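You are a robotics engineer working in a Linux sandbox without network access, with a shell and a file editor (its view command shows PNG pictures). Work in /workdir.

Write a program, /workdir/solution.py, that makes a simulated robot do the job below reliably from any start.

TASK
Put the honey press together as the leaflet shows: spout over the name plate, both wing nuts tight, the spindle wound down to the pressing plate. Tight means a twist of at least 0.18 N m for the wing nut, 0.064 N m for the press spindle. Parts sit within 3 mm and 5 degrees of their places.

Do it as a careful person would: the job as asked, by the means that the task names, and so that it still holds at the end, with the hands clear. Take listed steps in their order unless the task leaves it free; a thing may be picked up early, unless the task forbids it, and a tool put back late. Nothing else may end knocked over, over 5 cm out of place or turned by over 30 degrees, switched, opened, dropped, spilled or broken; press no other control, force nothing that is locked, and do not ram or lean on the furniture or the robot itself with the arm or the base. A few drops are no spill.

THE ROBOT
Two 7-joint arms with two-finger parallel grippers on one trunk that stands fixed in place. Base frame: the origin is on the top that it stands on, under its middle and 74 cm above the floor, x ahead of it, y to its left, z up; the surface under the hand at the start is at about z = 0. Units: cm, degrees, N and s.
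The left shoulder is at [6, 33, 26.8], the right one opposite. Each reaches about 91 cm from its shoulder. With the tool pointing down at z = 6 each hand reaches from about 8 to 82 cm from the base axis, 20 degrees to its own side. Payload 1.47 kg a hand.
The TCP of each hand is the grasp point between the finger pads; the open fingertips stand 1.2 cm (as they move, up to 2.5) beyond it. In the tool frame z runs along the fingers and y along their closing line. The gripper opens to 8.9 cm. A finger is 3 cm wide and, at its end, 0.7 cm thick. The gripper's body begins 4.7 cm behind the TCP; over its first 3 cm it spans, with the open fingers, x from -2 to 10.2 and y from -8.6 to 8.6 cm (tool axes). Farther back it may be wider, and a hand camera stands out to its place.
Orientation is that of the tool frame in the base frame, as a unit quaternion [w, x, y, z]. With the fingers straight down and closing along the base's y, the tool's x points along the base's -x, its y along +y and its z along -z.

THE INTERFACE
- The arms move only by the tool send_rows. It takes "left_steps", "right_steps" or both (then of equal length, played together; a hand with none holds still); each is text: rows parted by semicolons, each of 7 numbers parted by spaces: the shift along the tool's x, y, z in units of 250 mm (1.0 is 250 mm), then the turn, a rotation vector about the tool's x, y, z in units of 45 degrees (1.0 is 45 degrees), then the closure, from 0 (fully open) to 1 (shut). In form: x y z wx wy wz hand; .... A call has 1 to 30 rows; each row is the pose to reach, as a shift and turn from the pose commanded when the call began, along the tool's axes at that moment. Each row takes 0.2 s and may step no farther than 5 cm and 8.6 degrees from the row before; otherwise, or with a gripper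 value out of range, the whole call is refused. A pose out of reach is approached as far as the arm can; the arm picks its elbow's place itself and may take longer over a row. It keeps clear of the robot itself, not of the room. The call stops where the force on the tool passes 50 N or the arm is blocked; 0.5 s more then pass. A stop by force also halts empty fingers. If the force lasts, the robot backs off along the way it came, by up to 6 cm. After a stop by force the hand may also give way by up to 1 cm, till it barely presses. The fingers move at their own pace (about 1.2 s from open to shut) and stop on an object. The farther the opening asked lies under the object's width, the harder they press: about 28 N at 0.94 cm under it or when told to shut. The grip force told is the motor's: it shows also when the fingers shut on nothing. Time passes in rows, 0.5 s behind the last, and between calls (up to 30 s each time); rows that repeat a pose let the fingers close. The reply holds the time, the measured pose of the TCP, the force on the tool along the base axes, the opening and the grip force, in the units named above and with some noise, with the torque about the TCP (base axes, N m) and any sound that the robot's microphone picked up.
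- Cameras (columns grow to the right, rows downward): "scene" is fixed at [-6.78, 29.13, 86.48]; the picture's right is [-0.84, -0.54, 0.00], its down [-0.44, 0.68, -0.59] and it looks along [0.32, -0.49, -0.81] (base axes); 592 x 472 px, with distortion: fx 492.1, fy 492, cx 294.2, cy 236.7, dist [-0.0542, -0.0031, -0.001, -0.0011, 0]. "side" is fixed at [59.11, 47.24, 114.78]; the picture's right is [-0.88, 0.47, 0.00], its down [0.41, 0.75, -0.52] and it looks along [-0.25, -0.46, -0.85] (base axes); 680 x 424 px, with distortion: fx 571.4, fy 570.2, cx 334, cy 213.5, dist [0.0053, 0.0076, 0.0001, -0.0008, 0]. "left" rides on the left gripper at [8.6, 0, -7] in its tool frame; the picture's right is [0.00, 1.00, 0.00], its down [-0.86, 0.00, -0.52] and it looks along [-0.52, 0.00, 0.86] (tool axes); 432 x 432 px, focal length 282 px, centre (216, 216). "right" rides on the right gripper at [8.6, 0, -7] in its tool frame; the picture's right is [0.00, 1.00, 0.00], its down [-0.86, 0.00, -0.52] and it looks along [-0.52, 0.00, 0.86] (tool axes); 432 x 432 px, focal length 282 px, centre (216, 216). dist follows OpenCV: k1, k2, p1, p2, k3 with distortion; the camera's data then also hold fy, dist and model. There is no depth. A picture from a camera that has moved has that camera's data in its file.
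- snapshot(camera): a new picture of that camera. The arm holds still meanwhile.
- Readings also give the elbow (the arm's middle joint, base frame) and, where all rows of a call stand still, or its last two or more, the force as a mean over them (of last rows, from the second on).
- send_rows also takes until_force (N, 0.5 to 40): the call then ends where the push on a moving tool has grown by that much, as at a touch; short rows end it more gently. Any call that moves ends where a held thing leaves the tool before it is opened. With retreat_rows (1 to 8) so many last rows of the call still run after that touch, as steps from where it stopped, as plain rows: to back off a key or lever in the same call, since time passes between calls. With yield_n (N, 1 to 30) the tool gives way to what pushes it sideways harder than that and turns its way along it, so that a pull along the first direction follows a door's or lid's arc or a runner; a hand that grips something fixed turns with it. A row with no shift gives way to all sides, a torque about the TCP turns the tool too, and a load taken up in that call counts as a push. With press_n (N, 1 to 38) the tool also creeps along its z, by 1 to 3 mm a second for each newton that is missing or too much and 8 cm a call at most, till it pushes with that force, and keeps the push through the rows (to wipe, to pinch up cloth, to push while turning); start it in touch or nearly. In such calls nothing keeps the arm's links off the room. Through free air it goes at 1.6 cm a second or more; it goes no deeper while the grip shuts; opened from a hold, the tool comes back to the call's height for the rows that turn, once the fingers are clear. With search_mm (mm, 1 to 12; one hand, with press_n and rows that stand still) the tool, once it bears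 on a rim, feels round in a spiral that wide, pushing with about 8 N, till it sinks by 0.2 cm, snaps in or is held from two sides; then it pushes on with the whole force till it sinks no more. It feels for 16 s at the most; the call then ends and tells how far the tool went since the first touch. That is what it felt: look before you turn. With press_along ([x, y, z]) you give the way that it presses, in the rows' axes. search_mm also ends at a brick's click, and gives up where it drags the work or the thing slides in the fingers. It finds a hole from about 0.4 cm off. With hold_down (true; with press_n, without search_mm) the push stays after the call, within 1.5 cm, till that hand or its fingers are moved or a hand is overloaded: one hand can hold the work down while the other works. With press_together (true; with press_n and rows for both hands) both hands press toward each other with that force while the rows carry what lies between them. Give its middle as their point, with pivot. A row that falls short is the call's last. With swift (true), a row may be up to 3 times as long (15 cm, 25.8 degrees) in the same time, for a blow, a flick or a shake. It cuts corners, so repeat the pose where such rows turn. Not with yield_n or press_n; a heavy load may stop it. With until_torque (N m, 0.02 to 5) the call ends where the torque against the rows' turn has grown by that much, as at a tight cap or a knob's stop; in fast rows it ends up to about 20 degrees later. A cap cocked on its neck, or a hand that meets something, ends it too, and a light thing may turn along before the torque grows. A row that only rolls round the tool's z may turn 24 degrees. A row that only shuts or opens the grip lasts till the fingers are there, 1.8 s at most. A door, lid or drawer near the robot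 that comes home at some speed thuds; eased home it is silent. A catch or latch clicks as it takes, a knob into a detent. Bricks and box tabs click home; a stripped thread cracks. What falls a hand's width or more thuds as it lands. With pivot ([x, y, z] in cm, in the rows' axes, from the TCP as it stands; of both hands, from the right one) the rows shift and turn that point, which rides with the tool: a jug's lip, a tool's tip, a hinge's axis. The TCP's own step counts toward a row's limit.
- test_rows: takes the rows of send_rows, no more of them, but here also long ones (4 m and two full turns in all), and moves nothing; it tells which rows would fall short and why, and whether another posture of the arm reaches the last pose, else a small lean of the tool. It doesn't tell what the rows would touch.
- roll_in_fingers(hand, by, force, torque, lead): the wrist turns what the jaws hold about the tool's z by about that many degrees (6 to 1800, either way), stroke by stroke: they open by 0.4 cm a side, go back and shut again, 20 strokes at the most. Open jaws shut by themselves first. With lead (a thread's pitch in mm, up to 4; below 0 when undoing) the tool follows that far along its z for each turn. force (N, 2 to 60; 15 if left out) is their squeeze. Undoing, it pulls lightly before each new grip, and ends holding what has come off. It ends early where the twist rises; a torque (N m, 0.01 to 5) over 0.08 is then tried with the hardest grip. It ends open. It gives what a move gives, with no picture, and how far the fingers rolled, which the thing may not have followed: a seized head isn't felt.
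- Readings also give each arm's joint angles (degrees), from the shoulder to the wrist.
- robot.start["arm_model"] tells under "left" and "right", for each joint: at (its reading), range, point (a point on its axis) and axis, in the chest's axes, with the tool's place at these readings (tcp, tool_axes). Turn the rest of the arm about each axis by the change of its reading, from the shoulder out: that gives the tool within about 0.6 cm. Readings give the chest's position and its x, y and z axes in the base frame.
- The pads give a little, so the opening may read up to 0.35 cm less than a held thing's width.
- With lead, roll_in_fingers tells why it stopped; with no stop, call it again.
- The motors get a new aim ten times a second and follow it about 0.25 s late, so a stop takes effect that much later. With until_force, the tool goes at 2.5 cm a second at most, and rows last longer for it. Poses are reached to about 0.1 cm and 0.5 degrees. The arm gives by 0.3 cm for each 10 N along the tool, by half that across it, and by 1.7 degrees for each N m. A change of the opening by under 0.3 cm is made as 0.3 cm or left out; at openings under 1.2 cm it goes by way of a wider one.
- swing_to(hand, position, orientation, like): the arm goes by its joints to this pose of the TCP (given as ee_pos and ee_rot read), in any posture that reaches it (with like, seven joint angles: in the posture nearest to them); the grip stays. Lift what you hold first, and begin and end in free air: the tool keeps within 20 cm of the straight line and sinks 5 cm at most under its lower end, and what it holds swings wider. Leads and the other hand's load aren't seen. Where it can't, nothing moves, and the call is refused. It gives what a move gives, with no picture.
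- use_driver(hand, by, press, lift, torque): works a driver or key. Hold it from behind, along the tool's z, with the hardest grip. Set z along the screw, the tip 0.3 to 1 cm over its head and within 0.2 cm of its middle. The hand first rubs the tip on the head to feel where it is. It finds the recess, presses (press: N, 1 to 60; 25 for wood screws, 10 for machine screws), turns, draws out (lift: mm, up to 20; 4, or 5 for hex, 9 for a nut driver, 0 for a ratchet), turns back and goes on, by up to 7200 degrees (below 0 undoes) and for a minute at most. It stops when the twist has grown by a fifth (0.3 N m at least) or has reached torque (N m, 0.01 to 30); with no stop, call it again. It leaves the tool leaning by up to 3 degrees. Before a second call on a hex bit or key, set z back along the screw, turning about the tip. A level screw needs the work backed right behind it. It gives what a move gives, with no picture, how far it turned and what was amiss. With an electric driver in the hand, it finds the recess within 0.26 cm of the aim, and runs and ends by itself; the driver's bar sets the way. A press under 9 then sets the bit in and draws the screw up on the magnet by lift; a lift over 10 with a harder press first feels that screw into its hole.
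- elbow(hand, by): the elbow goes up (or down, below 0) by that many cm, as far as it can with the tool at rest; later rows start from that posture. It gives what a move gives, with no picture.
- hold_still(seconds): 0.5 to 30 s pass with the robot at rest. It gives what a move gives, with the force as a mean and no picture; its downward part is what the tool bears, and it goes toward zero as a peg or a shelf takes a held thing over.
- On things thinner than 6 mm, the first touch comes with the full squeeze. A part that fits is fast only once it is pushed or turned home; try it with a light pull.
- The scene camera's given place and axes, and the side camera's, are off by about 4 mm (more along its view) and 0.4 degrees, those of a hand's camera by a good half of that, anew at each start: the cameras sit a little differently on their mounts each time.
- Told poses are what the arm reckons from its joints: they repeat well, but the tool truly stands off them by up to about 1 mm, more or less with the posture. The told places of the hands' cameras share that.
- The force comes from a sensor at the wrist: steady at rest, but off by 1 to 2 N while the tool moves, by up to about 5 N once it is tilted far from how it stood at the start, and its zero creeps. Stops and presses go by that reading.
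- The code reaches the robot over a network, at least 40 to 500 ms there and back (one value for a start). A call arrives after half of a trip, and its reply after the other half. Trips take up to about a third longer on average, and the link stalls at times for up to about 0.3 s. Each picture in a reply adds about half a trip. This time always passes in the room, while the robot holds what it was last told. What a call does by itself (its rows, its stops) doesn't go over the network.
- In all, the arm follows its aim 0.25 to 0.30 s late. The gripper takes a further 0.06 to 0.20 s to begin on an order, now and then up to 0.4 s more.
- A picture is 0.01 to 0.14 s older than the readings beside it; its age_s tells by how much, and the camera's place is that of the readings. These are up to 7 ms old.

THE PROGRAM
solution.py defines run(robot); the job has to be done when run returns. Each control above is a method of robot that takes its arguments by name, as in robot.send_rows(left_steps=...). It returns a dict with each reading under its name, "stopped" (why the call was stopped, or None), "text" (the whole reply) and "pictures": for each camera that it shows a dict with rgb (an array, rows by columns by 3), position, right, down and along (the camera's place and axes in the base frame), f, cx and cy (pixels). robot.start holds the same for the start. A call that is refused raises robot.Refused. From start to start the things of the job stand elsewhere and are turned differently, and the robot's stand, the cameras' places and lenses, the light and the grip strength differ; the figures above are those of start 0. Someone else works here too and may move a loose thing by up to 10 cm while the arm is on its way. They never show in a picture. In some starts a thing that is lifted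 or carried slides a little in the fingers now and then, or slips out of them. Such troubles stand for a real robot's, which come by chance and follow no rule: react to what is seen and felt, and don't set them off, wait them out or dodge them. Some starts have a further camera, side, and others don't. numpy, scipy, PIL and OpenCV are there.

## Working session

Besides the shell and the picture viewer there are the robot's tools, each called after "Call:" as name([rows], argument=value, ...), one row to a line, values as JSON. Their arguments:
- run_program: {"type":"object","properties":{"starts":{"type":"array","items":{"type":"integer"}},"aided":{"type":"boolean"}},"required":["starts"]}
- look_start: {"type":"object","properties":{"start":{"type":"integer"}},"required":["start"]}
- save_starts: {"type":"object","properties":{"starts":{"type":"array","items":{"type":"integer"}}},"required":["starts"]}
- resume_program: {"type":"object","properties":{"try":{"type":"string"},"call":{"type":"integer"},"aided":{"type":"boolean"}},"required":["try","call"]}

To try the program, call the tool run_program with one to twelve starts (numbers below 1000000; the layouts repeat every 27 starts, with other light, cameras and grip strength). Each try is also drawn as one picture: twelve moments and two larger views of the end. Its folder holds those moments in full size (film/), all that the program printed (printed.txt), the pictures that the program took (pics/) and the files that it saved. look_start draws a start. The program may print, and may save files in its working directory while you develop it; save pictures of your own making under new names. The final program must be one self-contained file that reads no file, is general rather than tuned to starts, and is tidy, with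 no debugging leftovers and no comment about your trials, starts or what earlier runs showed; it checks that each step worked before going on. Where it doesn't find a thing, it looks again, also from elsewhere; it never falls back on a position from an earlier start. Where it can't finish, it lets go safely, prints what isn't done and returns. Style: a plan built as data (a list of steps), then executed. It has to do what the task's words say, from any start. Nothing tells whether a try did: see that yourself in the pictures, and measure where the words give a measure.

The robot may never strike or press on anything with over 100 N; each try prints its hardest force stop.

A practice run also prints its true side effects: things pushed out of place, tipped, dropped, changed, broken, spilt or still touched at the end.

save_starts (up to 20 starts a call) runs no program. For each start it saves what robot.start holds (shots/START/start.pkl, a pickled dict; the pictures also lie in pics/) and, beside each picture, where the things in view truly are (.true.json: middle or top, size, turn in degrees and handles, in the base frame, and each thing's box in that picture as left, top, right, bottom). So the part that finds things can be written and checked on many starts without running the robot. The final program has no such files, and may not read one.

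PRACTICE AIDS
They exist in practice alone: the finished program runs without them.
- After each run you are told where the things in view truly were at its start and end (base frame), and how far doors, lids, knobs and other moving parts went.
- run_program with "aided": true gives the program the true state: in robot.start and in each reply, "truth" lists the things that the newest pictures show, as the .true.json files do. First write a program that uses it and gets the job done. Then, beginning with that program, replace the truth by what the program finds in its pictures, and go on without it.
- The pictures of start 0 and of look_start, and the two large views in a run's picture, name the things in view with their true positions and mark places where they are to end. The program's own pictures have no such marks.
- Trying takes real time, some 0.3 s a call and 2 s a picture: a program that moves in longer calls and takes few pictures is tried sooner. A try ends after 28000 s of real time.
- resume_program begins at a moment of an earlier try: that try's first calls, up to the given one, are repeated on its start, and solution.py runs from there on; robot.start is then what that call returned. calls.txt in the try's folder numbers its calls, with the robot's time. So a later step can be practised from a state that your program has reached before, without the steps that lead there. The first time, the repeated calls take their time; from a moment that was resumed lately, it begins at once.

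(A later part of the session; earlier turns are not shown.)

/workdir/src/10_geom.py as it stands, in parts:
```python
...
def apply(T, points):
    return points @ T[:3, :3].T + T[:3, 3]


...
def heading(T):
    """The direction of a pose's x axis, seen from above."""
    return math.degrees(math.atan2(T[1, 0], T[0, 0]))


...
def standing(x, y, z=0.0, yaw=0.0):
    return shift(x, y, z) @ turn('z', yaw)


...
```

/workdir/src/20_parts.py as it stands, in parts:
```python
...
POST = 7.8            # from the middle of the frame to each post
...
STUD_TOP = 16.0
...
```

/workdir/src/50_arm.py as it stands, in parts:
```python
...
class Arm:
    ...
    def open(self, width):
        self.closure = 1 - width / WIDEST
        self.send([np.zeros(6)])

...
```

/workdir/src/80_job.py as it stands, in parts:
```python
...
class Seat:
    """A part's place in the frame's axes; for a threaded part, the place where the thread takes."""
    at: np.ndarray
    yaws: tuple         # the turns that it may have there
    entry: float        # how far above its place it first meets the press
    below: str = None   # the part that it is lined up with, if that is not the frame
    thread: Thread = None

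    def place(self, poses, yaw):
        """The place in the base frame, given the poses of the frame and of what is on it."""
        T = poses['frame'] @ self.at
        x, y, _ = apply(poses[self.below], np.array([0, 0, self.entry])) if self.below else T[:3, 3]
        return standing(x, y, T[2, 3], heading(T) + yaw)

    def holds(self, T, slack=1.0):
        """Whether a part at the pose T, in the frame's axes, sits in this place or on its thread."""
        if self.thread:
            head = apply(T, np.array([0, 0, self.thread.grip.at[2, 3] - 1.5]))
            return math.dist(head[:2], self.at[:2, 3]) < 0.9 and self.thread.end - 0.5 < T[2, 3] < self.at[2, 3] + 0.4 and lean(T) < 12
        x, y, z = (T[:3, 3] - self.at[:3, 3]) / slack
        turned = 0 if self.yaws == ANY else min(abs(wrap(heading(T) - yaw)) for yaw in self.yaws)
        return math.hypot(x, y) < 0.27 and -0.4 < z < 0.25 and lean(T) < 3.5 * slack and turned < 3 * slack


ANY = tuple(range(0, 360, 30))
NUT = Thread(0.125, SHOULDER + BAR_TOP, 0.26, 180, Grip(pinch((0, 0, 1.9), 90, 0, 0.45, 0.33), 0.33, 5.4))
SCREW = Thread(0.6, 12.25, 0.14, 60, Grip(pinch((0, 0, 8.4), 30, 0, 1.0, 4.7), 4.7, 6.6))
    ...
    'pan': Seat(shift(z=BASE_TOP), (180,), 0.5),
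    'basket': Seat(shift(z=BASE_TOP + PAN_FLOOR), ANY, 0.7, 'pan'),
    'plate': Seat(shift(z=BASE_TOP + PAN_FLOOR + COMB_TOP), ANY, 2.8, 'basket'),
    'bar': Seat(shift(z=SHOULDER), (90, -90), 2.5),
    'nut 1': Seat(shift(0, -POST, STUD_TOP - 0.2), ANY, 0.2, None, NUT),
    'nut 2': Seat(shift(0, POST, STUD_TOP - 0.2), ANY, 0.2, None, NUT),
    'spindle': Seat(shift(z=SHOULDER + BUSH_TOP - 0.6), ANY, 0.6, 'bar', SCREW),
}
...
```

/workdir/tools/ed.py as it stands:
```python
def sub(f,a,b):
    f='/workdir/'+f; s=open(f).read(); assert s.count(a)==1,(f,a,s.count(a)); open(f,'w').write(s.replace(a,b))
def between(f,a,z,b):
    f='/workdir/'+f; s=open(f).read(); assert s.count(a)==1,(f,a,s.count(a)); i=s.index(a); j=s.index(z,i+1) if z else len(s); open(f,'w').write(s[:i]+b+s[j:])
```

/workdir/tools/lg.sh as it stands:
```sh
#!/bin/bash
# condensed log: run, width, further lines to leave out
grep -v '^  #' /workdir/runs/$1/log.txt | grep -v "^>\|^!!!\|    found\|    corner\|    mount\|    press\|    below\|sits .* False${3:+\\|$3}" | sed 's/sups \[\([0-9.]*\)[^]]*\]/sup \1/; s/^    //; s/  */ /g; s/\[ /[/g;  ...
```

```bash
cd /workdir && sed -n '205,300p' runs/025_start115/log.txt | cut -c1-330 | grep -v "hold_still" | head -80; cat src/30_kin.py | sed -n '60,190p'
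```

```text
  #173 t303 swing_to r  p[20.7, -23.47, 29.23] F[0.6, -1.3, 1.7] T[0.32, 0.07, -0.08] w2.58 g0 dq 0.9   q[-4.3, -50.5, 37.2, 139.0, 4.3, 104.5, 126.9]
  #174 t304 send_rows r  p[20.7, -23.48, 29.12] F[0.7, -1.1, 1.8] T[0.31, 0.08, -0.08] w2.58 g0    
    refit basket [ 16.66 -22.76   0.02] h0.0 l0.0 sup 0.59 n106 d[-0.02  0.02 -0.01  0.01  0.01  0.  ] err[0.06 0.04 0.02] dh-65.0
  #177 t313 send_rows r {'until_force': 6} p[20.71, -23.41, 11.92] F[0.5, -0.8, 1.8] T[0.27, 0.05, -0.05] w2.58 g0    
    refit basket [ 16.65 -22.74   0.01] h0.0 l0.1 sup 0.62 n175 d[-0.01  0.03 -0.    0.14  0.04  0.  ] err[0.05 0.06 0.01] dh-65.0
  #180 t315 send_rows r {'until_force': 6} p[20.7, -23.42, 11.94] F[0.5, -0.9, 1.7] T[0.27, 0.05, -0.06] w2.58 g0    
  #181 t316 send_rows r  p[20.7, -23.42, 11.94] F[0.6, -0.9, 1.8] T[0.27, 0.06, -0.06] w2.58 g0    
  #182 t318 send_rows r {'until_force': 6} p[20.69, -23.46, 8.81] F[0.3, -0.8, 1.8] T[0.27, 0.03, -0.05] w2.58 g0    
  #183 t320 send_rows r  p[20.69, -23.47, 8.81] F[0.4, -1.2, 1.8] T[0.22, -0.12, -0.06] w0.61 g28    
  #185 t322 send_rows r  p[20.72, -23.51, 11.34] F[0.2, -0.9, -2.6] T[0.23, -0.12, -0.04] w0.61 g28    
  #186 t324 send_rows r  p[20.58, -18.34, 11.32] F[0.2, -0.6, -1.6] T[0.32, -0.04, 0.01] w0.61 g28    
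>>> set_down []
  #187 t325 send_rows r {'until_force': 6} p[20.55, -18.4, 9.73] F[0.4, -0.6, -1.7] T[0.32, -0.03, -0.01] w0.61 g28    
  #188 t329 send_rows r {'until_force': 3} p[20.53, -18.38, 8.83] F[0.4, -0.8, -1.3] T[0.33, -0.03, -0.01] w0.61 g28  STOP stopped in row 12 (right hand): the force on the tool changed by as much as  q[4.0, -36.9, 64.3, 161.2, 14.1, 61.7, 126.5]
>>>> let_go []
  #189 t330 send_rows r  p[20.54, -18.34, 8.83] F[0.5, -0.7, 2.0] T[0.27, 0.12, -0.02] w2.58 g0    
  #190 t332 send_rows r  p[20.48, -18.36, 23.03] F[0.5, -0.7, 1.9] T[0.27, 0.12, -0.01] w2.58 g0    
>>> sits ['basket']
>>>>> inspect ['basket']
  #191 t334 send_rows r  p[16.64, -17.04, 22.89] F[0.8, -0.8, 1.4] T[0.2, 0.14, -0.02] w2.58 g0    
  #192 t335 send_rows r  p[16.67, -17.05, 22.9] F[0.7, -0.6, 1.5] T[0.17, 0.12, -0.02] w2.58 g0    
  #193 t336 send_rows r  p[16.7, -17.1, 18.75] F[0.2, -0.4, 1.4] T[0.13, 0.05, -0.01] w2.58 g0    
  #196 t339 send_rows r  p[16.67, -17.1, 22.91] F[0.4, -0.3, 1.3] T[0.11, 0.07, -0.01] w2.58 g0    
  #197 t342 swing_to r  p[16.72, -16.94, 23.2] F[0.2, -0.2, 0.9] T[0.06, 0.03, 0.0] w2.58 g0 dq 1.0   q[17.2, -64.1, 30.7, 155.0, 20.8, 90.1, 30.5]
  #198 t345 swing_to r  p[16.69, -16.64, 23.5] F[0.2, -0.5, -0.2] T[0.07, 0.02, 0.01] w2.58 g0 dq 2.5   q[20.4, -67.9, 24.5, 158.2, 22.6, 88.0, -60.6]
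  #199 t346 send_rows r  p[16.69, -16.61, 23.52] F[0.1, -0.3, 0.0] T[0.05, 0.01, 0.02] w2.58 g0    
  #200 t347 send_rows r  p[16.71, -16.61, 23.62] F[0.1, -0.2, 0.0] T[0.04, 0.0, 0.0] w2.58 g0    
    inspected basket [ 16.78 -19.61  -0.02] h-0.0 l0.1 sup 0.61 n317 err[-0.02  0.09 -0.02] dh87.0
    sits basket False
    errand basket 288 seat right tilt 15 w8.6 q [ -7. -55.  34. 144.  23. 101. -17.]
>> run_errand ['basket']
>>> take ['basket']
  #203 t352 send_rows r  p[16.71, -16.61, 23.61] F[0.1, -0.1, 0.0] T[0.03, 0.0, 0.01] w8.89 g0    
  #204 t354 send_rows r  p[19.57, -17.95, 26.03] F[0.2, -0.8, 0.7] T[0.15, 0.0, -0.04] w8.89 g0    
  #205 t355 send_rows r  p[19.58, -17.95, 26.05] F[0.2, -0.7, 0.5] T[0.12, 0.01, -0.04] w8.89 g0    
    refit basket [ 16.76 -19.59  -0.02] h-0.0 l0.2 sup 0.53 n137 d[-0.02  0.01 -0.    0.08 -0.05  0.  ] err[-0.04  0.11 -0.02] dh87.0
  #208 t364 send_rows r {'until_force': 6} p[19.58, -17.95, 10.63] F[0.5, -0.7, 0.6] T[0.13, 0.05, -0.04] w8.89 g0    
    refit basket [ 16.77 -19.61   0.01] h-0.0 l0.2 sup 0.54 n218 d[ 0.01 -0.02  0.03 -0.04 -0.11 -0.01] err[-0.03  0.09  0.01] dh87.0
  #211 t366 send_rows r {'until_force': 6} p[19.58, -17.94, 10.65] F[0.3, -0.8, 0.6] T[0.14, 0.03, -0.04] w8.89 g0    
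  #212 t367 send_rows r  p[19.57, -18.05, 10.67] F[0.5, -1.0, 0.5] T[0.16, 0.05, -0.05] w8.89 g0    
  #213 t370 send_rows r {'until_force': 6} p[19.57, -17.97, 5.61] F[0.4, -1.0, 0.5] T[0.16, 0.04, -0.04] w8.89 g0    
  #214 t372 send_rows r {'until_force': 6} p[16.93, -19.52, 6.42] F[0.5, -0.9, 0.6] T[0.16, 0.05, -0.04] w8.89 g0    
  #215 t374 send_rows r  p[16.95, -19.51, 6.44] F[0.3, 0.0, 0.5] T[0.16, 0.15, -0.07] w8.47 g27    
>>> put_on []
  #217 t379 send_rows r  p[16.97, -19.6, 26.91] F[0.6, -0.7, -3.6] T[0.13, 0.08, -0.05] w8.47 g28    
    in hand basket [ 16.8  -19.63  20.49] h-0.1 l0.2 sups [0.56 0.56 0.42 0.56 0.11 0.2  0.56 0.25 0.22 0.14 0.22] n372 d [ 0.05  0.07 -0.02  0.4  -0.29 -0.  ] err[ 0.   -0.03 -0.01] dh86.9
  #220 t382 send_rows r  p[33.2, -15.38, 26.82] F[0.3, -0.6, -2.6] T[0.17, 0.02, -0.04] w8.47 g28    
  #221 t384 send_rows r  p[33.14, -15.39, 26.82] F[0.2, -0.9, -2.9] T[0.19, 0.02, -0.02] w8.47 g28    
>>>> line_up [30]
    in hand basket [ 33.05 -15.58  20.38] h29.7 l0.2 sups [0.56 0.56 0.43 0.56 0.12 0.18 0.56 0.26 0.21 0.17 0.22] n373 d [ 0.04  0.06 -0.02  0.37 -0.24 -0.  ] err[ 0.05  0.02 -0.02] dh86.7
    press [ 33.04 -15.44   0.04] h-0.1 l0.1 sup 0.55 n383 d[ 0.01  0.02  0.04  0.1   0.05 -0.01] err[0.04 0.06 0.04] dh-0.1
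    below pan [ 33.05 -15.52   1.85] h178.2 l0.1 sup 0.58 n237 d[ 0.   -0.    0.01  0.   -0.   -0.02] err[0.05 0.03 0.05] dh0.2
  #224 t393 send_rows r {'until_force': 6} p[33.11, -15.28, 11.5] F[0.5, -0.6, -2.9] T[0.13, 0.07, -0.03] w8.47 g28  STOP stopped in row 16 (right hand): the force on the tool changed by as much as  q[0.6, -9.4, 35.6, 143.8, -0.2, 57.1, -24.5]
!!!! line_up: something is in the way of the right hand
!!! put_on: something is in the way of the right hand
!! run_errand: something is in the way of the right hand
>> recover []
>>> clear_hands []
  #226 t397 send_rows r  p[33.12, -15.26, 26.85] F[0.6, -0.7, -2.9] T[0.16, 0.08, -0.04] w8.47 g27    
  #227 t400 swing_to r  p[16.9, -7.53, 26.87] F[0.3, -0.7, -3.2] T[0.14, 0.03, -0.03] w8.47 g28 dq 0.6   q[25.2, -33.5, 28.0, 135.1, 19.2, 89.7, 14.5]
  #228 t401 send_rows r  p[16.95, -7.57, 26.86] F[0.3, -0.8, -3.3] T[0.15, 0.03, -0.05] w8.47 g27    
>>>> set_down []
  #229 t409 send_rows r {'until_force': 6} p[16.9, -7.49, 7.43] F[0.2, -0.8, -3.4] T[0.14, 0.01, -0.04] w8.47 g28    
  #230 t411 send_rows r {'until_force': 3} p[16.89, -7.44, 7.35] F[0.1, -0.8, -2.8] T[0.1, 0.02, -0.04] w8.47 g28  STOP stopped in row 4 (right hand): the force on the tool changed by as much as   q[24.2, -14.0, 38.8, 155.6, 22.1, 50.0, 14.9]
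>>>>> let_go []
  #231 t412 send_rows r  p[16.91, -7.45, 7.38] F[0.3, -0.7, 0.5] T[0.14, 0.03, -0.04] w8.89 g0    
  #232 t414 send_rows r  p[16.85, -7.42, 21.51] F[0.3, -0.6, 0.5] T[0.12, 0.03, -0.04] w8.89 g0    
>>>> survey []
  #234 t417 send_rows r  p[16.84, -7.42, 21.46] F[0.2, -0.5, 0.4] T[0.11, 0.02, -0.03] w8.89 g0    
  #235 t420 swing_to r  p[29.66, -16.66, 35.15] F[0.2, -0.5, 0.5] T[0.1, 0.02, -0.02] w8.89 g0 dq 1.4   q[-29.3, -40.2, 41.5, 118.5, 21.3, 105.0, 72.6]
  #236 t422 swing_to r  p[34.08, -27.02, 42.09] F[0.4, -0.9, 0.3] T[0.14, 0.04, -0.08] w8.89 g0 dq 0.8   q[-87.3, -50.0, 54.8, 94.3, 22.9, 130.4, 129.4]
  #237 t423 send_rows r  p[34.07, -26.92, 42.11] F[0.3, -0.8, 0.2] T[0.14, 0.04, -0.08] w8.89 g0    
  #238 t424 send_rows r  p[34.08, -26.91, 42.11] F[0.3, -0.8, 0.3] T[0.14, 0.02, -0.07] w8.89 g0    
  #241 t429 swing_to r  p[33.08, -14.36, 50.65] F[0.3, -0.3, 0.3] T[0.05, 0.03, -0.02] w8.89 g0 dq 1.1   q[-22.7, -19.2, 38.6, 82.1, 14.3, 118.4, -0.4]
  #242 t433 swing_to r  p[25.54, 10.72, 42.18] F[0.3, -0.9, 0.1] T[0.14, 0.04, -0.06] w8.89 g0 dq 1.7   q[42.3, 12.7, 23.3, 69.3, 4.5, 106.8, -128.5]
  #243 t434 send_rows r  p[25.56, 10.69, 42.22] F[0.3, -0.8, 0.3] T[0.14, 0.03, -0.05] w8.89 g0    
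  #244 t435 send_rows r  p[25.56, 10.69, 42.21] F[0.2, -0.8, 0.2] T[0.13, 0.02, -0.04] w8.89 g0    
  #247 t439 send_rows r  p[27.49, 20.92, 42.11] F[-0.4, 0.3, -1.2] T[0.02, -0.06, -0.02] w8.89 g0    
  #248 t440 send_rows r  p[27.49, 20.94, 42.16] F[-0.2, 0.2, -1.4] T[0.04, -0.04, -0.02] w8.89 g0    
  #249 t441 send_rows r  p[27.62, 20.91, 42.17] F[-0.1, 0.0, -1.3] T[0.05, -0.03, -0.02] w8.89 g0    
    return (frames[:, :3, :3] @ spheres[:, :3].T + frames[:, :3, 3:]).transpose(0, 2, 1)


def room_gap(middles, radii, solids):
    """For each set of spheres, its least distance from the solids that are near."""
    gap = np.full(len(middles), np.inf)
    low, high = np.array([solid.bounds for solid in solids]).transpose(1, 0, 2)[..., None]
    near = np.maximum(middles.min(1).T - high, low - middles.max(1).T).max(1) < radii.max() + 3
    for solid, sets in zip(solids, near):
        if sets.any():
            gap[sets] = np.minimum(gap[sets], (solid.distance(middles[sets]) - radii).min(1))
    return gap


def sphere_gap(middles, radii, others, other_radii):
    """For each set of spheres, its least distance from the other spheres that are near."""
    others = np.broadcast_to(others, (len(middles), *others.shape[-2:]))
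    outside = np.maximum(middles.min(1, keepdims=True) - others, others - middles.max(1, keepdims=True)).clip(0)
    sets, near = np.nonzero(np.linalg.norm(outside, axis=2) < other_radii + radii.max() + 3)
    between = middles[sets] - others[sets, near, None]
    gap = np.full(len(middles), np.inf)
    np.minimum.at(gap, sets, (np.sqrt(np.einsum('ijk,ijk->ij', between, between)) - radii).min(1) - other_radii[near])
    return gap


class Room:
    """What an arm must keep clear of: solids, the table first, and spheres of the robot's other parts.

    A hand that travels has a load, which may be empty, and keeps a wider margin.
    """

    def __init__(self, solids, robot, openings, margin, load=None):
        self.solids, self.robot, self.margin, self.travel = solids, robot, margin, load is not None
        self.body = np.concatenate([hand_spheres(w) for w in openings] + [load] * self.travel)
        self.fingers = np.concatenate([finger_spheres(w) for w in openings])
        self.hand = np.r_[self.body, self.fingers[::3]]

    def hand_gap(self, tools):
        """Clearance of the hand and its load at many tool poses."""
        spheres = self.hand if self.travel else self.body
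        middles = carried(tools, spheres)
        gaps = [room_gap(middles, spheres[:, 3] + self.margin, self.solids),
                sphere_gap(middles, spheres[:, 3] + SELF_MARGIN, self.robot[:, :3], self.robot[:, 3])]
        if not self.travel:
            middles, radii = carried(tools, self.fingers), self.fingers[:, 3] + FINGER_MARGIN
            table = room_gap(middles, radii - 0.25, self.solids[:1])    # the fingertips may touch it
            gaps += [4 * room_gap(middles, radii, self.solids[1:]), np.where(table < 0, table, np.inf)]
        return np.min(gaps, 0)

    def route_gap(self, corners, step):
        """The hand's least clearance along each of many routes, given by their corner poses."""
        return self.hand_gap(sampled(corners, step).reshape(-1, 4, 4)).reshape(len(corners), -1).min(1)


class Chain:
    """Kinematics and shape of one arm. Its methods take many postures at once."""

    def __init__(self, model, chest):
        self.shoulder = np.array(model['point'][0]) + chest
        mirror = math.copysign(1, model['axis'][0][2])
        self.signs = np.array([mirror, 1, mirror, 1, mirror, 1, mirror])
        self.limits = np.array(model['range'], float).T
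        self.spheres = [np.concatenate([beads(a, b, r) for k, a, b, r in CAPSULES if k == link]) * [1, mirror, 1, 1]
                        for link in range(6)]
        x, y, z = self.shoulder
        self.column = np.r_[beads((x, y, 2), (x, y, z - 5), 4.8), [(x, y, -1, 6.6)]]
        self.starts = self.random_postures(200)

    def random_postures(self, count):
        return np.random.default_rng(1).uniform([-110, -70, -90, 50, -150, 10, -170],
                                                [130, 50, 90, 150, 150, 130, 170], (count, 7))

    def frames(self, q):
        """The frames of the seven links and of the tool."""
        angles = np.radians(np.atleast_2d(q) * self.signs)
        T = np.tile(pose(self.shoulder), (len(angles), 1, 1))
        frames = np.empty((len(angles), 8, 4, 4))
        for k, (c, s) in enumerate(zip(np.cos(angles).T[:, :, None], np.sin(angles).T[:, :, None])):
            T[:, :3, 3] += T[:, :3, :3] @ LINKS[k]
            i, j = (2, 0) if k % 2 else (0, 1)
            T[:, :3, i], T[:, :3, j] = c * T[:, :3, i] + s * T[:, :3, j], c * T[:, :3, j] - s * T[:, :3, i]
            frames[:, k] = T
        frames[:, 7] = T @ (pose(LINKS[7]) @ turn('z', 180))
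        return frames

    def jacobian(self, frames):
        """The transposed Jacobians, with 20 cm counted as one radian."""
        axes = np.stack([frames[:, j, :3, 2 - j % 2] for j in range(7)], 1) * self.signs[:, None]
        return np.concatenate([np.cross(axes, frames[:, 7:, :3, 3] - frames[:, :7, :3, 3]) / 20, axes], 2)

    def steadiness(self, q):
        """Below 0 for postures so near to a singular one that the elbow's way cannot be foreseen."""
        J = self.jacobian(self.frames(q))
        return 12 * (np.sqrt(np.abs(np.linalg.eigvalsh(J.transpose(0, 2, 1) @ J)[:, 0])) - 0.2)

    def track(self, q, goals, rounds, damping=1e-4):
        """Goes to the goals with the least joint motion, as the robot does. Gives the miss too."""
        for k in range(rounds + 1):
            frames = self.frames(q)
            tool = frames[:, 7]
            spin = Rotation.from_matrix(goals[:, :3, :3] @ tool[:, :3, :3].transpose(0, 2, 1)).as_rotvec()
            error = np.c_[(goals[:, :3, 3] - tool[:, :3, 3]) / 20, spin]
            if k == rounds:
                return q, 20 * np.linalg.norm(error, axis=1)
            J = self.jacobian(frames)
            step = (J @ np.linalg.solve(J.transpose(0, 2, 1) @ J + damping * np.eye(6), error[..., None]))[..., 0]
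            q = q + np.degrees(step / np.maximum(1, np.abs(step).max(1, keepdims=True) / 0.6))

    def body(self, q, opening):
        """All spheres of the arm in one posture."""
        frames = self.frames(q)[0]
        groups = list(zip(frames, self.spheres)) + [(frames[7], hand_spheres(opening)),
                                                    (frames[7], finger_spheres(opening)[::5])]
        return np.concatenate([np.c_[apply(T, s[:, :3]), s[:, 3]] for T, s in groups])

    def clearance(self, q, room):
        """By how much each posture keeps its margins; below 0 it does not."""
        frames = self.frames(q)
        links = [(carried(frames[:, k], s), s[:, 3]) for k, s in enumerate(self.spheres)]
        links.append((carried(frames[:, 7], room.hand), room.hand[:, 3]))

        def group(*which):
            return np.concatenate([links[k][0] for k in which], 1), np.concatenate([links[k][1] for k in which])

        arm, radii = group(1, 2, 3, 4, 5)
        gaps = [room.hand_gap(frames[:, 7]), room_gap(arm, radii + LINK_MARGIN, room.solids),
                sphere_gap(arm, radii + SELF_MARGIN, room.robot[:, :3], room.robot[:, 3]),
                sphere_gap(*group(3, 4, 5, 6), self.column[:, :3], self.column[:, 3] + SELF_MARGIN),
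                sphere_gap(*group(4, 5, 6), *group(0, 1)) - SELF_MARGIN,
                sphere_gap(*group(6), *group(2, 3)) - SELF_MARGIN,
                np.minimum(q - self.limits[0] - 8, self.limits[1] - 8 - q).min(1) / 8,
```

```bash
cd /workdir && tools/lg.sh 025_start112 170 | sed -n '40,130p' | grep -v "in hand plate\|refit plate" | head -70
```

```text
sits basket True
inspected plate [41.36 -36.39 0.01] h-0.0 l0.0 sup 0.57 n217 err[0.06 0.01 0.01] dh19.0
errand plate 72 seat right tilt 0 w2.2 q [-80. -51. 55. 131. 40. 85. 108.]
inspected plate [33.35 -10.22 7.41] h90.3 l0.1 sup 0.46 n174 err[0.05 0.08 0.01] dh19.3
errand plate 72 seat right tilt 0 w2.2 q [-1. -29. 34. 134. 17. 71. -96.]
inspected plate [33.41 -10.29 7.36] h90.3 l0.3 sup 0.44 n175 err[0.01 0.11 -0.04] dh20.3
errand plate 72 seat right tilt 0 w2.2 q [-33. -49. 55. 131. 38. 84. 45.]
inspected plate [33.34 -10.24 7.37] h90.4 l0.1 sup 0.47 n172 err[0.04 0.06 -0.03] dh20.4
errand plate 72 seat right tilt 0 w2.2 q [1. -28. 33. 134. 16. 71. -95.]
inspected plate [33.35 -10.26 7.34] h90.0 l0.4 sup 0.46 n175 err[0.05 0.04 -0.06] dh20.0
errand plate 72 seat right tilt 0 w2.2 q [-31. -47. 54. 132. 36. 82. 46.]
inspected plate [33.32 -10.21 7.38] h90.4 l0.2 sup 0.49 n175 err[0.02 0.09 -0.02] dh20.4
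inspected plate [33.34 -10.21 7.4] h90.4 l0.3 sup 0.45 n174 err[0.04 0.09 0.] dh20.4
errand plate 72 seat right tilt 0 w2.2 q [13. -25. 23. 134. 10. 70. -110.]
inspected plate [33.38 -10.24 7.38] h89.9 l0.4 sup 0.44 n176 err[0.08 0.06 -0.02] dh20.9
errand plate 72 seat right tilt 0 w2.2 q [-25. -41. 51. 132. 31. 79. 71.]
!! run_errand: the right arm was stopped in row 7 (right hand): the held thing left the tool
inspected plate [33.09 -10.54 7.39] h89.9 l0.1 sup 0.49 n144 err[0.09 0.06 -0.01] dh33.9
sits plate True
inspected bar [45.38 11.97 0.04] h80.4 l0.2 sup 0.67 n430 err[0.08 0.07 0.04] dh0.4
errand bar 24 seat right tilt 0 w3.0 q [21. 29. 37. 82. -18. 74. -21.]
refit bar [45.38 11.98 0.05] h80.4 l0.2 sup 0.66 n149 d[0.01 -0. 0.01 -0.01 -0.05 -0.01] err[0.08 0.08 0.05] dh0.4
refit bar [45.38 11.94 0.05] h80.4 l0.2 sup 0.66 n265 d[-0.03 -0. 0.01 0. -0.04 -0.02] err[0.08 0.04 0.05] dh0.4
in hand bar [45.43 11.94 20.98] h80.5 l0.0 sup 0.64 n284 d [0.06 0.02 0.03 -0.1 -0.31 -0.] err[0.03 0.04 -0.02] dh0.5
in hand bar [33.13 -10.37 20.91] h90.2 l0.3 sup 0.61 n286 d [0.06 0.02 0.02 -0.17 -0.3 -0.05] err[0.03 0.03 -0.09] dh0.2
in hand bar [33.08 -10.4 16.52] h89.7 l0.2 sup 0.63 n284 d [0.06 0.02 0.02 -0.17 -0.29 -0.05] err[0.08 -0. -0.08] dh-0.3
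in hand bar [33.06 -10.38 16.48] h89.7 l0.2 sup 0.62 n284 d [0.06 0.02 0.02 -0.16 -0.27 -0.06] err[0.06 0.02 -0.02] dh-0.3
in hand bar [33.05 -10.39 16.12] h89.8 l0.5 sup 0.63 n277 d [0.04 0.02 0.38 -0.32 -1.12 0.06] err[0.08 0.01 -0.08] dh-0.2
in hand bar [33.06 -10.42 16.49] h89.8 l0.1 sup 0.63 n286 d [0.04 0.02 0.38 -0.2 -1.09 0.05] err[0.06 0.08 -0.01] dh-0.2
inspected bar [33.07 -10.36 13.5] h89.8 l0.2 sup 0.63 n383 err[0.07 0.04 -0.] dh-0.2
sits bar True
inspected nut 1 [45.73 -26.74 0.97] h-41.0 l90.2 r-1 sup 0.60 n156 err[0.11 0.03 0.07] dh0.0
errand nut 1 14 spot right tilt 10 w4.0 q [-69. -46. 58. 136. 49. 76. 97.] lift 2 to [42.25 -30.29 0.44] h-41.0 l30.0
refit nut 1 [45.72 -26.73 0.96] h-41.0 l90.3 r-1 sup 0.53 n55 d[-0.02 -0. -0. 0.01 -0.01 -0.] err[0.1 0.04 0.06] dh0.0
refit nut 1 [45.7 -26.74 0.96] h-40.9 l90.3 r-1 sup 0.62 n88 d[-0. -0.01 0.03 0.01 0.09 0.04] err[0.08 0.03 0.06] dh0.1
inspected nut 1 [42.41 -30.04 0.02] h139.2 l0.8 sup 0.63 n149 err[0.11 0.06 0.02] dh0.2
errand nut 1 16 seat right tilt 1 w1.8 q [-82. -66. 61. 132. 53. 93. -1.]
refit nut 1 [42.4 -30.02 0.01] h139.5 l0.8 sup 0.61 n66 d[0.03 -0.01 -0. -0. -0. 0.34] err[0.1 0.08 0.01] dh0.5
refit nut 1 [42.42 -30.06 0.03] h138.7 l0.7 sup 0.60 n98 d[-0.04 0.02 0.01 0.04 -0.05 -0.8] err[0.12 0.04 0.03] dh-0.3
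in hand nut 1 [42.46 -30.15 20.44] h139.4 l1.0 sup 0.55 n100 d [0.07 0.01 0.06 0.87 0.88 -0.47] err[0.06 -0.05 0.04] dh0.4
in hand nut 1 [33.07 -18.23 20.51] h-90.8 l0.7 sup 0.61 n106 d [0.04 -0.01 0.1 0.31 0.58 0.15] err[0.09 0.07 0.01] dh-0.8
in hand nut 1 [33.08 -18.13 16.57] h-89.7 l0.2 sup 0.58 n107 d [0.05 -0.01 0.09 0.44 0.42 0.06] err[0.08 0.07 -0.03] dh-0.7
inspected nut 1 [33.05 -18.24 15.81] h-134.1 l0.3 sup 0.60 n157 err[0.05 0.06 0.01] dh-0.1
sits nut 1 True
refit nut 1 [33.04 -18.24 15.83] h-133.5 l0.0 sup 0.55 n183 d[0.04 0.01 0.05 0.01 0. 0.58] err[0.04 0.06 0.03] dh0.5
inspected nut 1 [33.05 -18.22 15.11] h58.7 l0.8 sup 0.49 n160 err[0.05 0.08 0.11] dh-0.3
sits nut 1 True
inspected nut 2 [16.52 -10.73 0.06] h156.1 l0.7 sup 0.53 n170 err[0.02 0.07 0.06] dh0.1
errand nut 2 16 seat right tilt 14 w1.8 q [13. -53. 29. 151. 34. 88. 50.]
refit nut 2 [16.58 -10.73 0.06] h155.9 l0.7 sup 0.56 n68 d[-0.05 -0.03 0. 0.01 -0.01 -0.2] err[0.08 0.07 0.06] dh-0.1
!! run_errand: the nut is no longer where it was
inspected nut 2 [9.74 -16.86 -0.02] h115.6 l0.6 sup 0.57 n140 err[0.04 0.04 -0.02] dh0.6
errand nut 2 16 seat none
errand nut 2 16 spot none
errand nut 2 1238 spot right tilt 30 w3.9 q [4. -53. 42. 145. 26. 111. -14.] lift 2 to [15.74 -16.86 0.01] h145.6 l0.6
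errand nut 2 16 seat right tilt 15 w4.0 q [12. -56. 33. 148. 20. 97. -27.]
refit nut 2 [9.68 -16.88 -0.02] h115.6 l0.5 sup 0.63 n50 d[0.01 0.06 -0. 0.04 0. 0.02] err[-0.02 0.02 -0.02] dh0.6
refit nut 2 [9.72 -16.91 -0.02] h115.8 l0.5 sup 0.65 n110 d[-0.05 -0.02 0. 0.04 -0.03 0.19] err[0.02 -0.01 -0.02] dh0.8
inspected nut 2 [15.77 -16.81 0.02] h145.0 l0.1 sup 0.58 n140 err[0.07 0.09 0.02] dh-0.0
```

View /workdir/runs/025_start112/film.png

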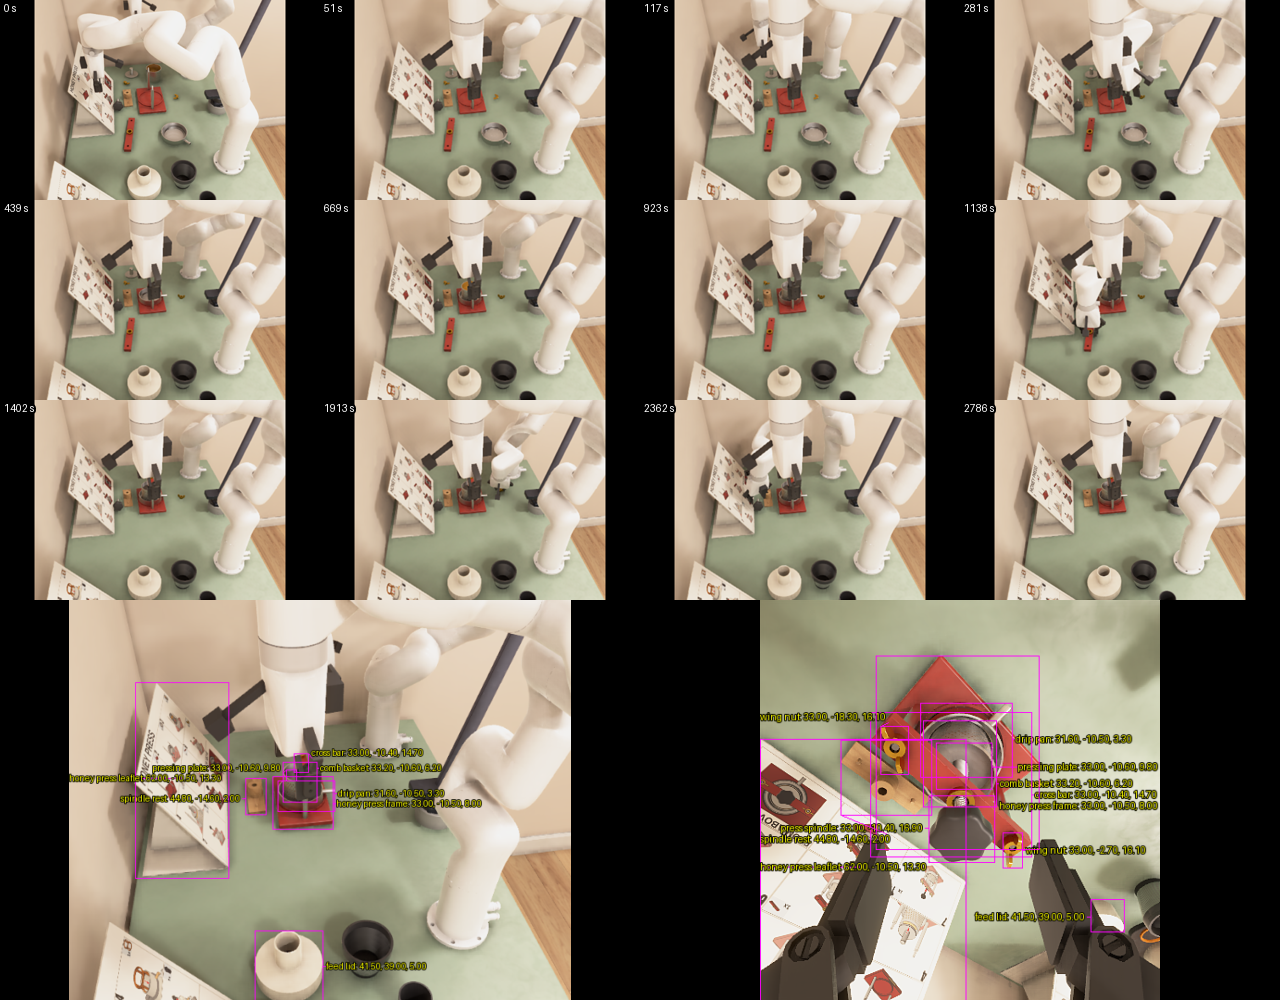

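```bash
cd /workdir && cat > tmp/e.py <<'EOF'
exec(open('tools/ed.py').read())
sub('src/80_job.py', '''    below: str = None   # the part that it is lined up with, if that is not the frame
    thread: Thread = None

    def place(self, poses, yaw):
        """The place in the base frame, given the poses of the frame and of what is on it."""
        T = poses['frame'] @ self.at
        x, y, _ = apply(poses[self.below], np.array([0, 0, self.entry])) if self.below else T[:3, 3]
        return standing(x, y, T[2, 3], heading(T) + yaw)
''', '''    below: str = None   # the part that it fits into, if that is not the frame
    play: float = 0.0   # how far it may be set off that part's middle, toward the frame's
    thread: Thread = None

    def place(self, poses, yaw):
        """The place in the base frame, given the poses of the frame and of what is on it."""
        T = poses['frame'] @ self.at
        off = (apply(poses[self.below], np.array([0, 0, self.entry])) - T[:3, 3])[:2] if self.below else np.zeros(2)
        off *= max(0, 1 - self.play / (np.linalg.norm(off) + 1e-6))
        return standing(*T[:2, 3] + off, T[2, 3], heading(T) + yaw)
''')
sub('src/80_job.py', "ANY, 0.7, 'pan')", "ANY, 0.7, 'pan', 0.11)")
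sub('src/80_job.py', "ANY, 2.8, 'basket')", "ANY, 2.8, 'basket', 0.08)")
sub('src/80_job.py', "-POST, STUD_TOP - 0.2), ANY, 0.2, None, NUT)", "-POST, STUD_TOP - 0.2), ANY, 0.2, thread=NUT)")
sub('src/80_job.py', "0, POST, STUD_TOP - 0.2), ANY, 0.2, None, NUT)", "0, POST, STUD_TOP - 0.2), ANY, 0.2, thread=NUT)")
sub('src/80_job.py', "ANY, 0.6, 'bar', SCREW)", "ANY, 0.6, 'bar', thread=SCREW)")
EOF
python3 tmp/e.py && cat src/10_geom.py | head -110; cat src/40_vision.py
```

```text
"""Assembles the honey press as its leaflet shows.

The hand cameras find the parts, whose models are fitted to the edges in the pictures. A model
of the arms chooses grips and postures that keep clear of the room. The job is the list PLAN at
the end of this file; every step is checked by a look, or by the twist felt, before the next.
Lengths are in cm, angles in degrees, poses are 4 x 4 matrices in the base frame.
"""
import contextlib
import copy
import itertools
import math
from dataclasses import dataclass, replace

import cv2
import numpy as np
from scipy import ndimage
from scipy.sparse.csgraph import dijkstra
from scipy.spatial.transform import Rotation


class Setback(Exception):
    """A step did not work out this time and may be tried again."""


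# ---------------------------------------------------------------------------- poses

def pose(position=(0, 0, 0), axes=None):
    T = np.eye(4)
    T[:3, 3] = position
    if axes is not None:
        T[:3, :3] = axes
    return T


def shift(x=0.0, y=0.0, z=0.0):
    return pose((x, y, z))


def turn(axis, angle):
    return pose(axes=Rotation.from_euler(axis, angle, degrees=True).as_matrix())


def nudge(v):
    """The pose given by a shift v[:3] and a rotation vector v[3:6]."""
    return pose(v[:3], cv2.Rodrigues(np.radians(np.array(v[3:6], float)))[0])


def inverse(T):
    return pose(-T[:3, :3].T @ T[:3, 3], T[:3, :3].T)


def apply(T, points):
    return points @ T[:3, :3].T + T[:3, 3]


def difference(A, B):
    """The shift and rotation vector that lead from A to B, along A's axes."""
    D = inverse(A) @ B
    return np.r_[D[:3, 3], Rotation.from_matrix(D[:3, :3]).as_rotvec(degrees=True)]


def apart(A, B):
    """Distance and angle between two poses."""
    v = difference(A, B)
    return np.linalg.norm(v[:3]), np.linalg.norm(v[3:])


def heading(T):
    """The direction of a pose's x axis, seen from above."""
    return math.degrees(math.atan2(T[1, 0], T[0, 0]))


def lean(T):
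    """The angle between a pose's z axis and the vertical."""
    return math.degrees(math.acos(np.clip(T[2, 2], -1, 1)))


def wrap(angle, period=360):
    return (angle + period / 2) % period - period / 2


def unit(v):
    return v / np.maximum(np.linalg.norm(v, axis=-1, keepdims=True), 1e-9)


def standing(x, y, z=0.0, yaw=0.0):
    return shift(x, y, z) @ turn('z', yaw)


def levelled(T, z):
    return standing(*T[:2, 3], z, heading(T))


def circle(radius, count):
    angles = np.linspace(0, 2 * np.pi, count, endpoint=False)
    return radius * np.c_[np.cos(angles), np.sin(angles)]


DOWN = turn('y', 180)


# ---------------------------------------------------------------------------- solids

class Solid:
    """A convex prism or a tube along its own z. It serves for clearance, sight and edges.

    Its colour is the one seen from above. Without foot, the edges at its lower end do not show.
    """

    def __init__(self, span, outline=None, radius=None, bore=0.0, at=None, colour=None, foot=True):

# ---------------------------------------------------------------------------- pictures

def pick_up(image, pixels):
    """The image's values at an array of pixel places, which has three axes."""
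    pixels = np.float32(pixels)
    return cv2.remap(image, pixels[..., 0], pixels[..., 1], cv2.INTER_LINEAR, borderMode=cv2.BORDER_REPLICATE)


def ramp(value, low, high):
    return np.clip((value - low) / (high - low), 0, 1)


def sort_colours(rgb):
    """How well each pixel matches each colour, judged against the green of the table."""
    red, green, blue = np.log(cv2.GaussianBlur(rgb, (0, 0), 0.8) + 8).transpose(2, 0, 1)
    a, b = red - green, blue - green
    greenish = (np.abs(a + b + 0.27) < 0.13) & (np.abs(a) < 0.25)
    a, b, light = (v - np.median(v[greenish] if greenish.any() else v) for v in (a, b, green))
    table = ramp(a + b, 0.14, 0.08) * ramp(b, -0.22, -0.12) * ramp(np.exp(red) - 8, 248, 238)
    grey = (1 - table) * ramp(a, 0.28, 0.2) * ramp(b, -0.1, -0.03)
    amber = ramp(b, -0.24, -0.4)
    wood = ramp(a, 0.14, 0.2) * ramp(b, -0.04, -0.1) * (1 - amber)
    return {'other': 1 - table, 'grey': grey, 'black': grey * ramp(light, -0.15, -0.45), 'amber': amber,
            'wood': wood, 'yellow': amber + wood, 'red': ramp(a, 0.2, 0.35) * ramp(b, -0.18, -0.08)}


def stencil(shape, outlines):
    """A mask that is 1 within the hull of each set of pixel places."""
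    mask = np.zeros(shape, np.uint8)
    for outline in outlines:
        cv2.fillConvexPoly(mask, cv2.convexHull(np.int32(np.clip(outline, -3000, 3000) * 16)), 1, shift=4)
    return mask


class View:
    """A picture from a hand camera, with the place that it was taken from."""

    def __init__(self, picture, arm):
        self.arm = arm
        self.rgb = np.float32(picture['rgb'])
        axes = Rotation.from_matrix(np.array([picture['right'], picture['down'], picture['along']]).T).as_matrix()
        self.told = pose(picture['position'], axes)
        self.tool = self.told @ inverse(CAMERA)
        self.focal, self.middle = picture['f'], np.array([picture['cx'], picture['cy']]) - 0.5
        self.size = np.array(self.rgb.shape[1::-1])
        smooth = cv2.GaussianBlur(self.rgb, (0, 0), 0.6)
        smooth /= np.median(smooth.reshape(-1, 3), 0).clip(70)
        self.contrast = smooth @ np.float32([[0.2, 0.9, 0.3], [0.3, -0.9, 0.3], [0.15, 0, -0.6]])
        self.grain = 1.2 * np.median(np.linalg.norm(np.diff(self.contrast, axis=0), axis=2))
        self.colours = sort_colours(self.rgb)
        self.hand = placed(hand_solids(arm.opening), self.tool)
        self.clear = 1 - np.float32(stencil(self.rgb.shape[:2], [self.project(solid.corners) for solid in self.hand]))

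    @property
    def camera(self):
        return self.told @ nudge(self.arm.mount)

    def pixels(self, points):
        """Where points given in the camera's frame show."""
        return self.focal * points[..., :2] / np.maximum(points[..., 2:], 0.5) + self.middle

    def project(self, points):
        return self.pixels(apply(inverse(self.camera), points))

    def inside(self, pixels, rim=2):
        return np.all((pixels > rim) & (pixels < self.size - 1 - rim), -1)

    def sees(self, points, others=()):
        """Which of the points are in the picture and not hidden."""
        seen = apply(inverse(self.camera), points)
        return self.inside(self.pixels(seen), 4) & (seen[:, 2] > 2) & ~concealed(self.camera[:3, 3], points, [*others, *self.hand])

    def outline(self, solids, T, others=(), step=5):
        """Visible edge points of solids at T (camera frame): in their frame, as pixels, their normals."""
        eye = inverse(T)[:3, 3]
        spacing = step * max(np.linalg.norm(eye), 8) / self.focal
        points, tangents = map(np.concatenate, zip(*[solid.edges(eye, spacing) for solid in solids]))
        keep = self.sees(apply(self.camera @ T, points), others)
        for solid in solids:
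            keep[keep] = ~solid.hides(eye, points[keep])
        pixels = self.pixels(apply(T, points[keep]))
        along = unit(self.pixels(apply(T, points[keep] + 0.01 * tangents[keep])) - pixels)
        return points[keep], pixels, along[:, ::-1] * [1, -1]

    def crossings(self, pixels, normals, reach):
        """The four clearest edges on each normal: how far off they lie, and how clear they are (0 to 1)."""
        steps = np.arange(-reach - 2, reach + 2.01, 0.5)
        line = pixels[:, None] + normals[:, None] * steps[:, None]
        aside = (normals[:, ::-1] * [1, -1])[:, None]
        profile = sum(pick_up(self.contrast, line + k * aside) for k in (-2, -1, 0, 1, 2)) / 5
        strength = np.linalg.norm(profile[:, 2:] - profile[:, :-2], axis=2)
        before, here, after = strength[:, :-2], strength[:, 1:-1], strength[:, 2:]
        offsets = steps[2:-2] + np.clip(0.25 * (before - after) / np.minimum(before - 2 * here + after, -1e-6), -0.5, 0.5)
        above = np.where((here >= before) & (here > after), np.maximum(here - self.grain, 0), 0)
        best = np.argsort(-above, 1)[:, :4]
        above = np.take_along_axis(above, best, 1)
        return np.take_along_axis(offsets, best, 1), above / (above + 0.015 + 0.25 * above[:, :1])


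@dataclass
class Fit:
    values: np.ndarray
    support: float      # how well the model's visible edges lie on edges of the pictures, 0 to 0.8
    count: int
    pose: np.ndarray = None
    score: float = 1.0  # how well the colours match, where they were looked at


def fit_edges(sights, leeway, reaches):
    """Finds the values that lay models on the edges of pictures.

    A sight is (view, solids, place, others): place(values) is the solids' pose in the camera's
    frame, and others may hide them. leeway tells how far from zero each value is likely to be.
    """
    leeway = np.array(leeway, float)
    values = np.zeros(len(leeway))
    for reach in reaches:
        found = []
        for view, solids, place, others in sights:
            points, pixels, normals = view.outline(solids, place(values), others)
            if len(points) > 3:
                moved = [view.pixels(apply(place(values + step), points)) - pixels for step in np.diag(leeway) * 1e-3]
                found.append((np.sum(np.array(moved) * normals, 2).T * 1e3, *view.crossings(pixels, normals, reach)))
        if not found:
            return Fit(values, 0.0, 0)
        slope, offsets, clearness = map(np.concatenate, zip(*found))
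        step = np.zeros(len(leeway))
        for scale in np.geomspace(reach * 0.6, max(0.6, reach * 0.2), 12):
            misses = offsets - (slope @ step)[:, None]
            belief = clearness * np.exp(-0.5 * (misses / scale) ** 2)
            weight = belief / (belief.sum(1, keepdims=True) + 0.25) / (2 * scale) ** 2
            matrix = slope.T @ (slope * weight.sum(1)[:, None]) + np.eye(len(leeway))
            step += 1.6 ** (scale > 1) * np.linalg.solve(matrix, slope.T @ np.sum(weight * misses, 1) - values / leeway - step)
        values = values + step * leeway
    support = np.mean(np.max(clearness * np.exp(-(misses / 1.2) ** 2), 1))
    return Fit(values, support, len(slope))


def fit_pose(views, solids, guess, leeway, reaches=(8, 4, 2), others=(), held=False):
    """Refines a pose, given in the base frame or, if held, in the tool's.

    leeway has six values: shifts and turns along the guess's own axes.
    """
    def sight(view):
        start = inverse(view.camera) @ (view.tool @ guess if held else guess)
        return view, solids, lambda values: start @ nudge(values), others

    fit = fit_edges([sight(view) for view in views], np.maximum(leeway, 1e-4), reaches)
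    fit.pose = guess @ nudge(fit.values)
    return fit
```

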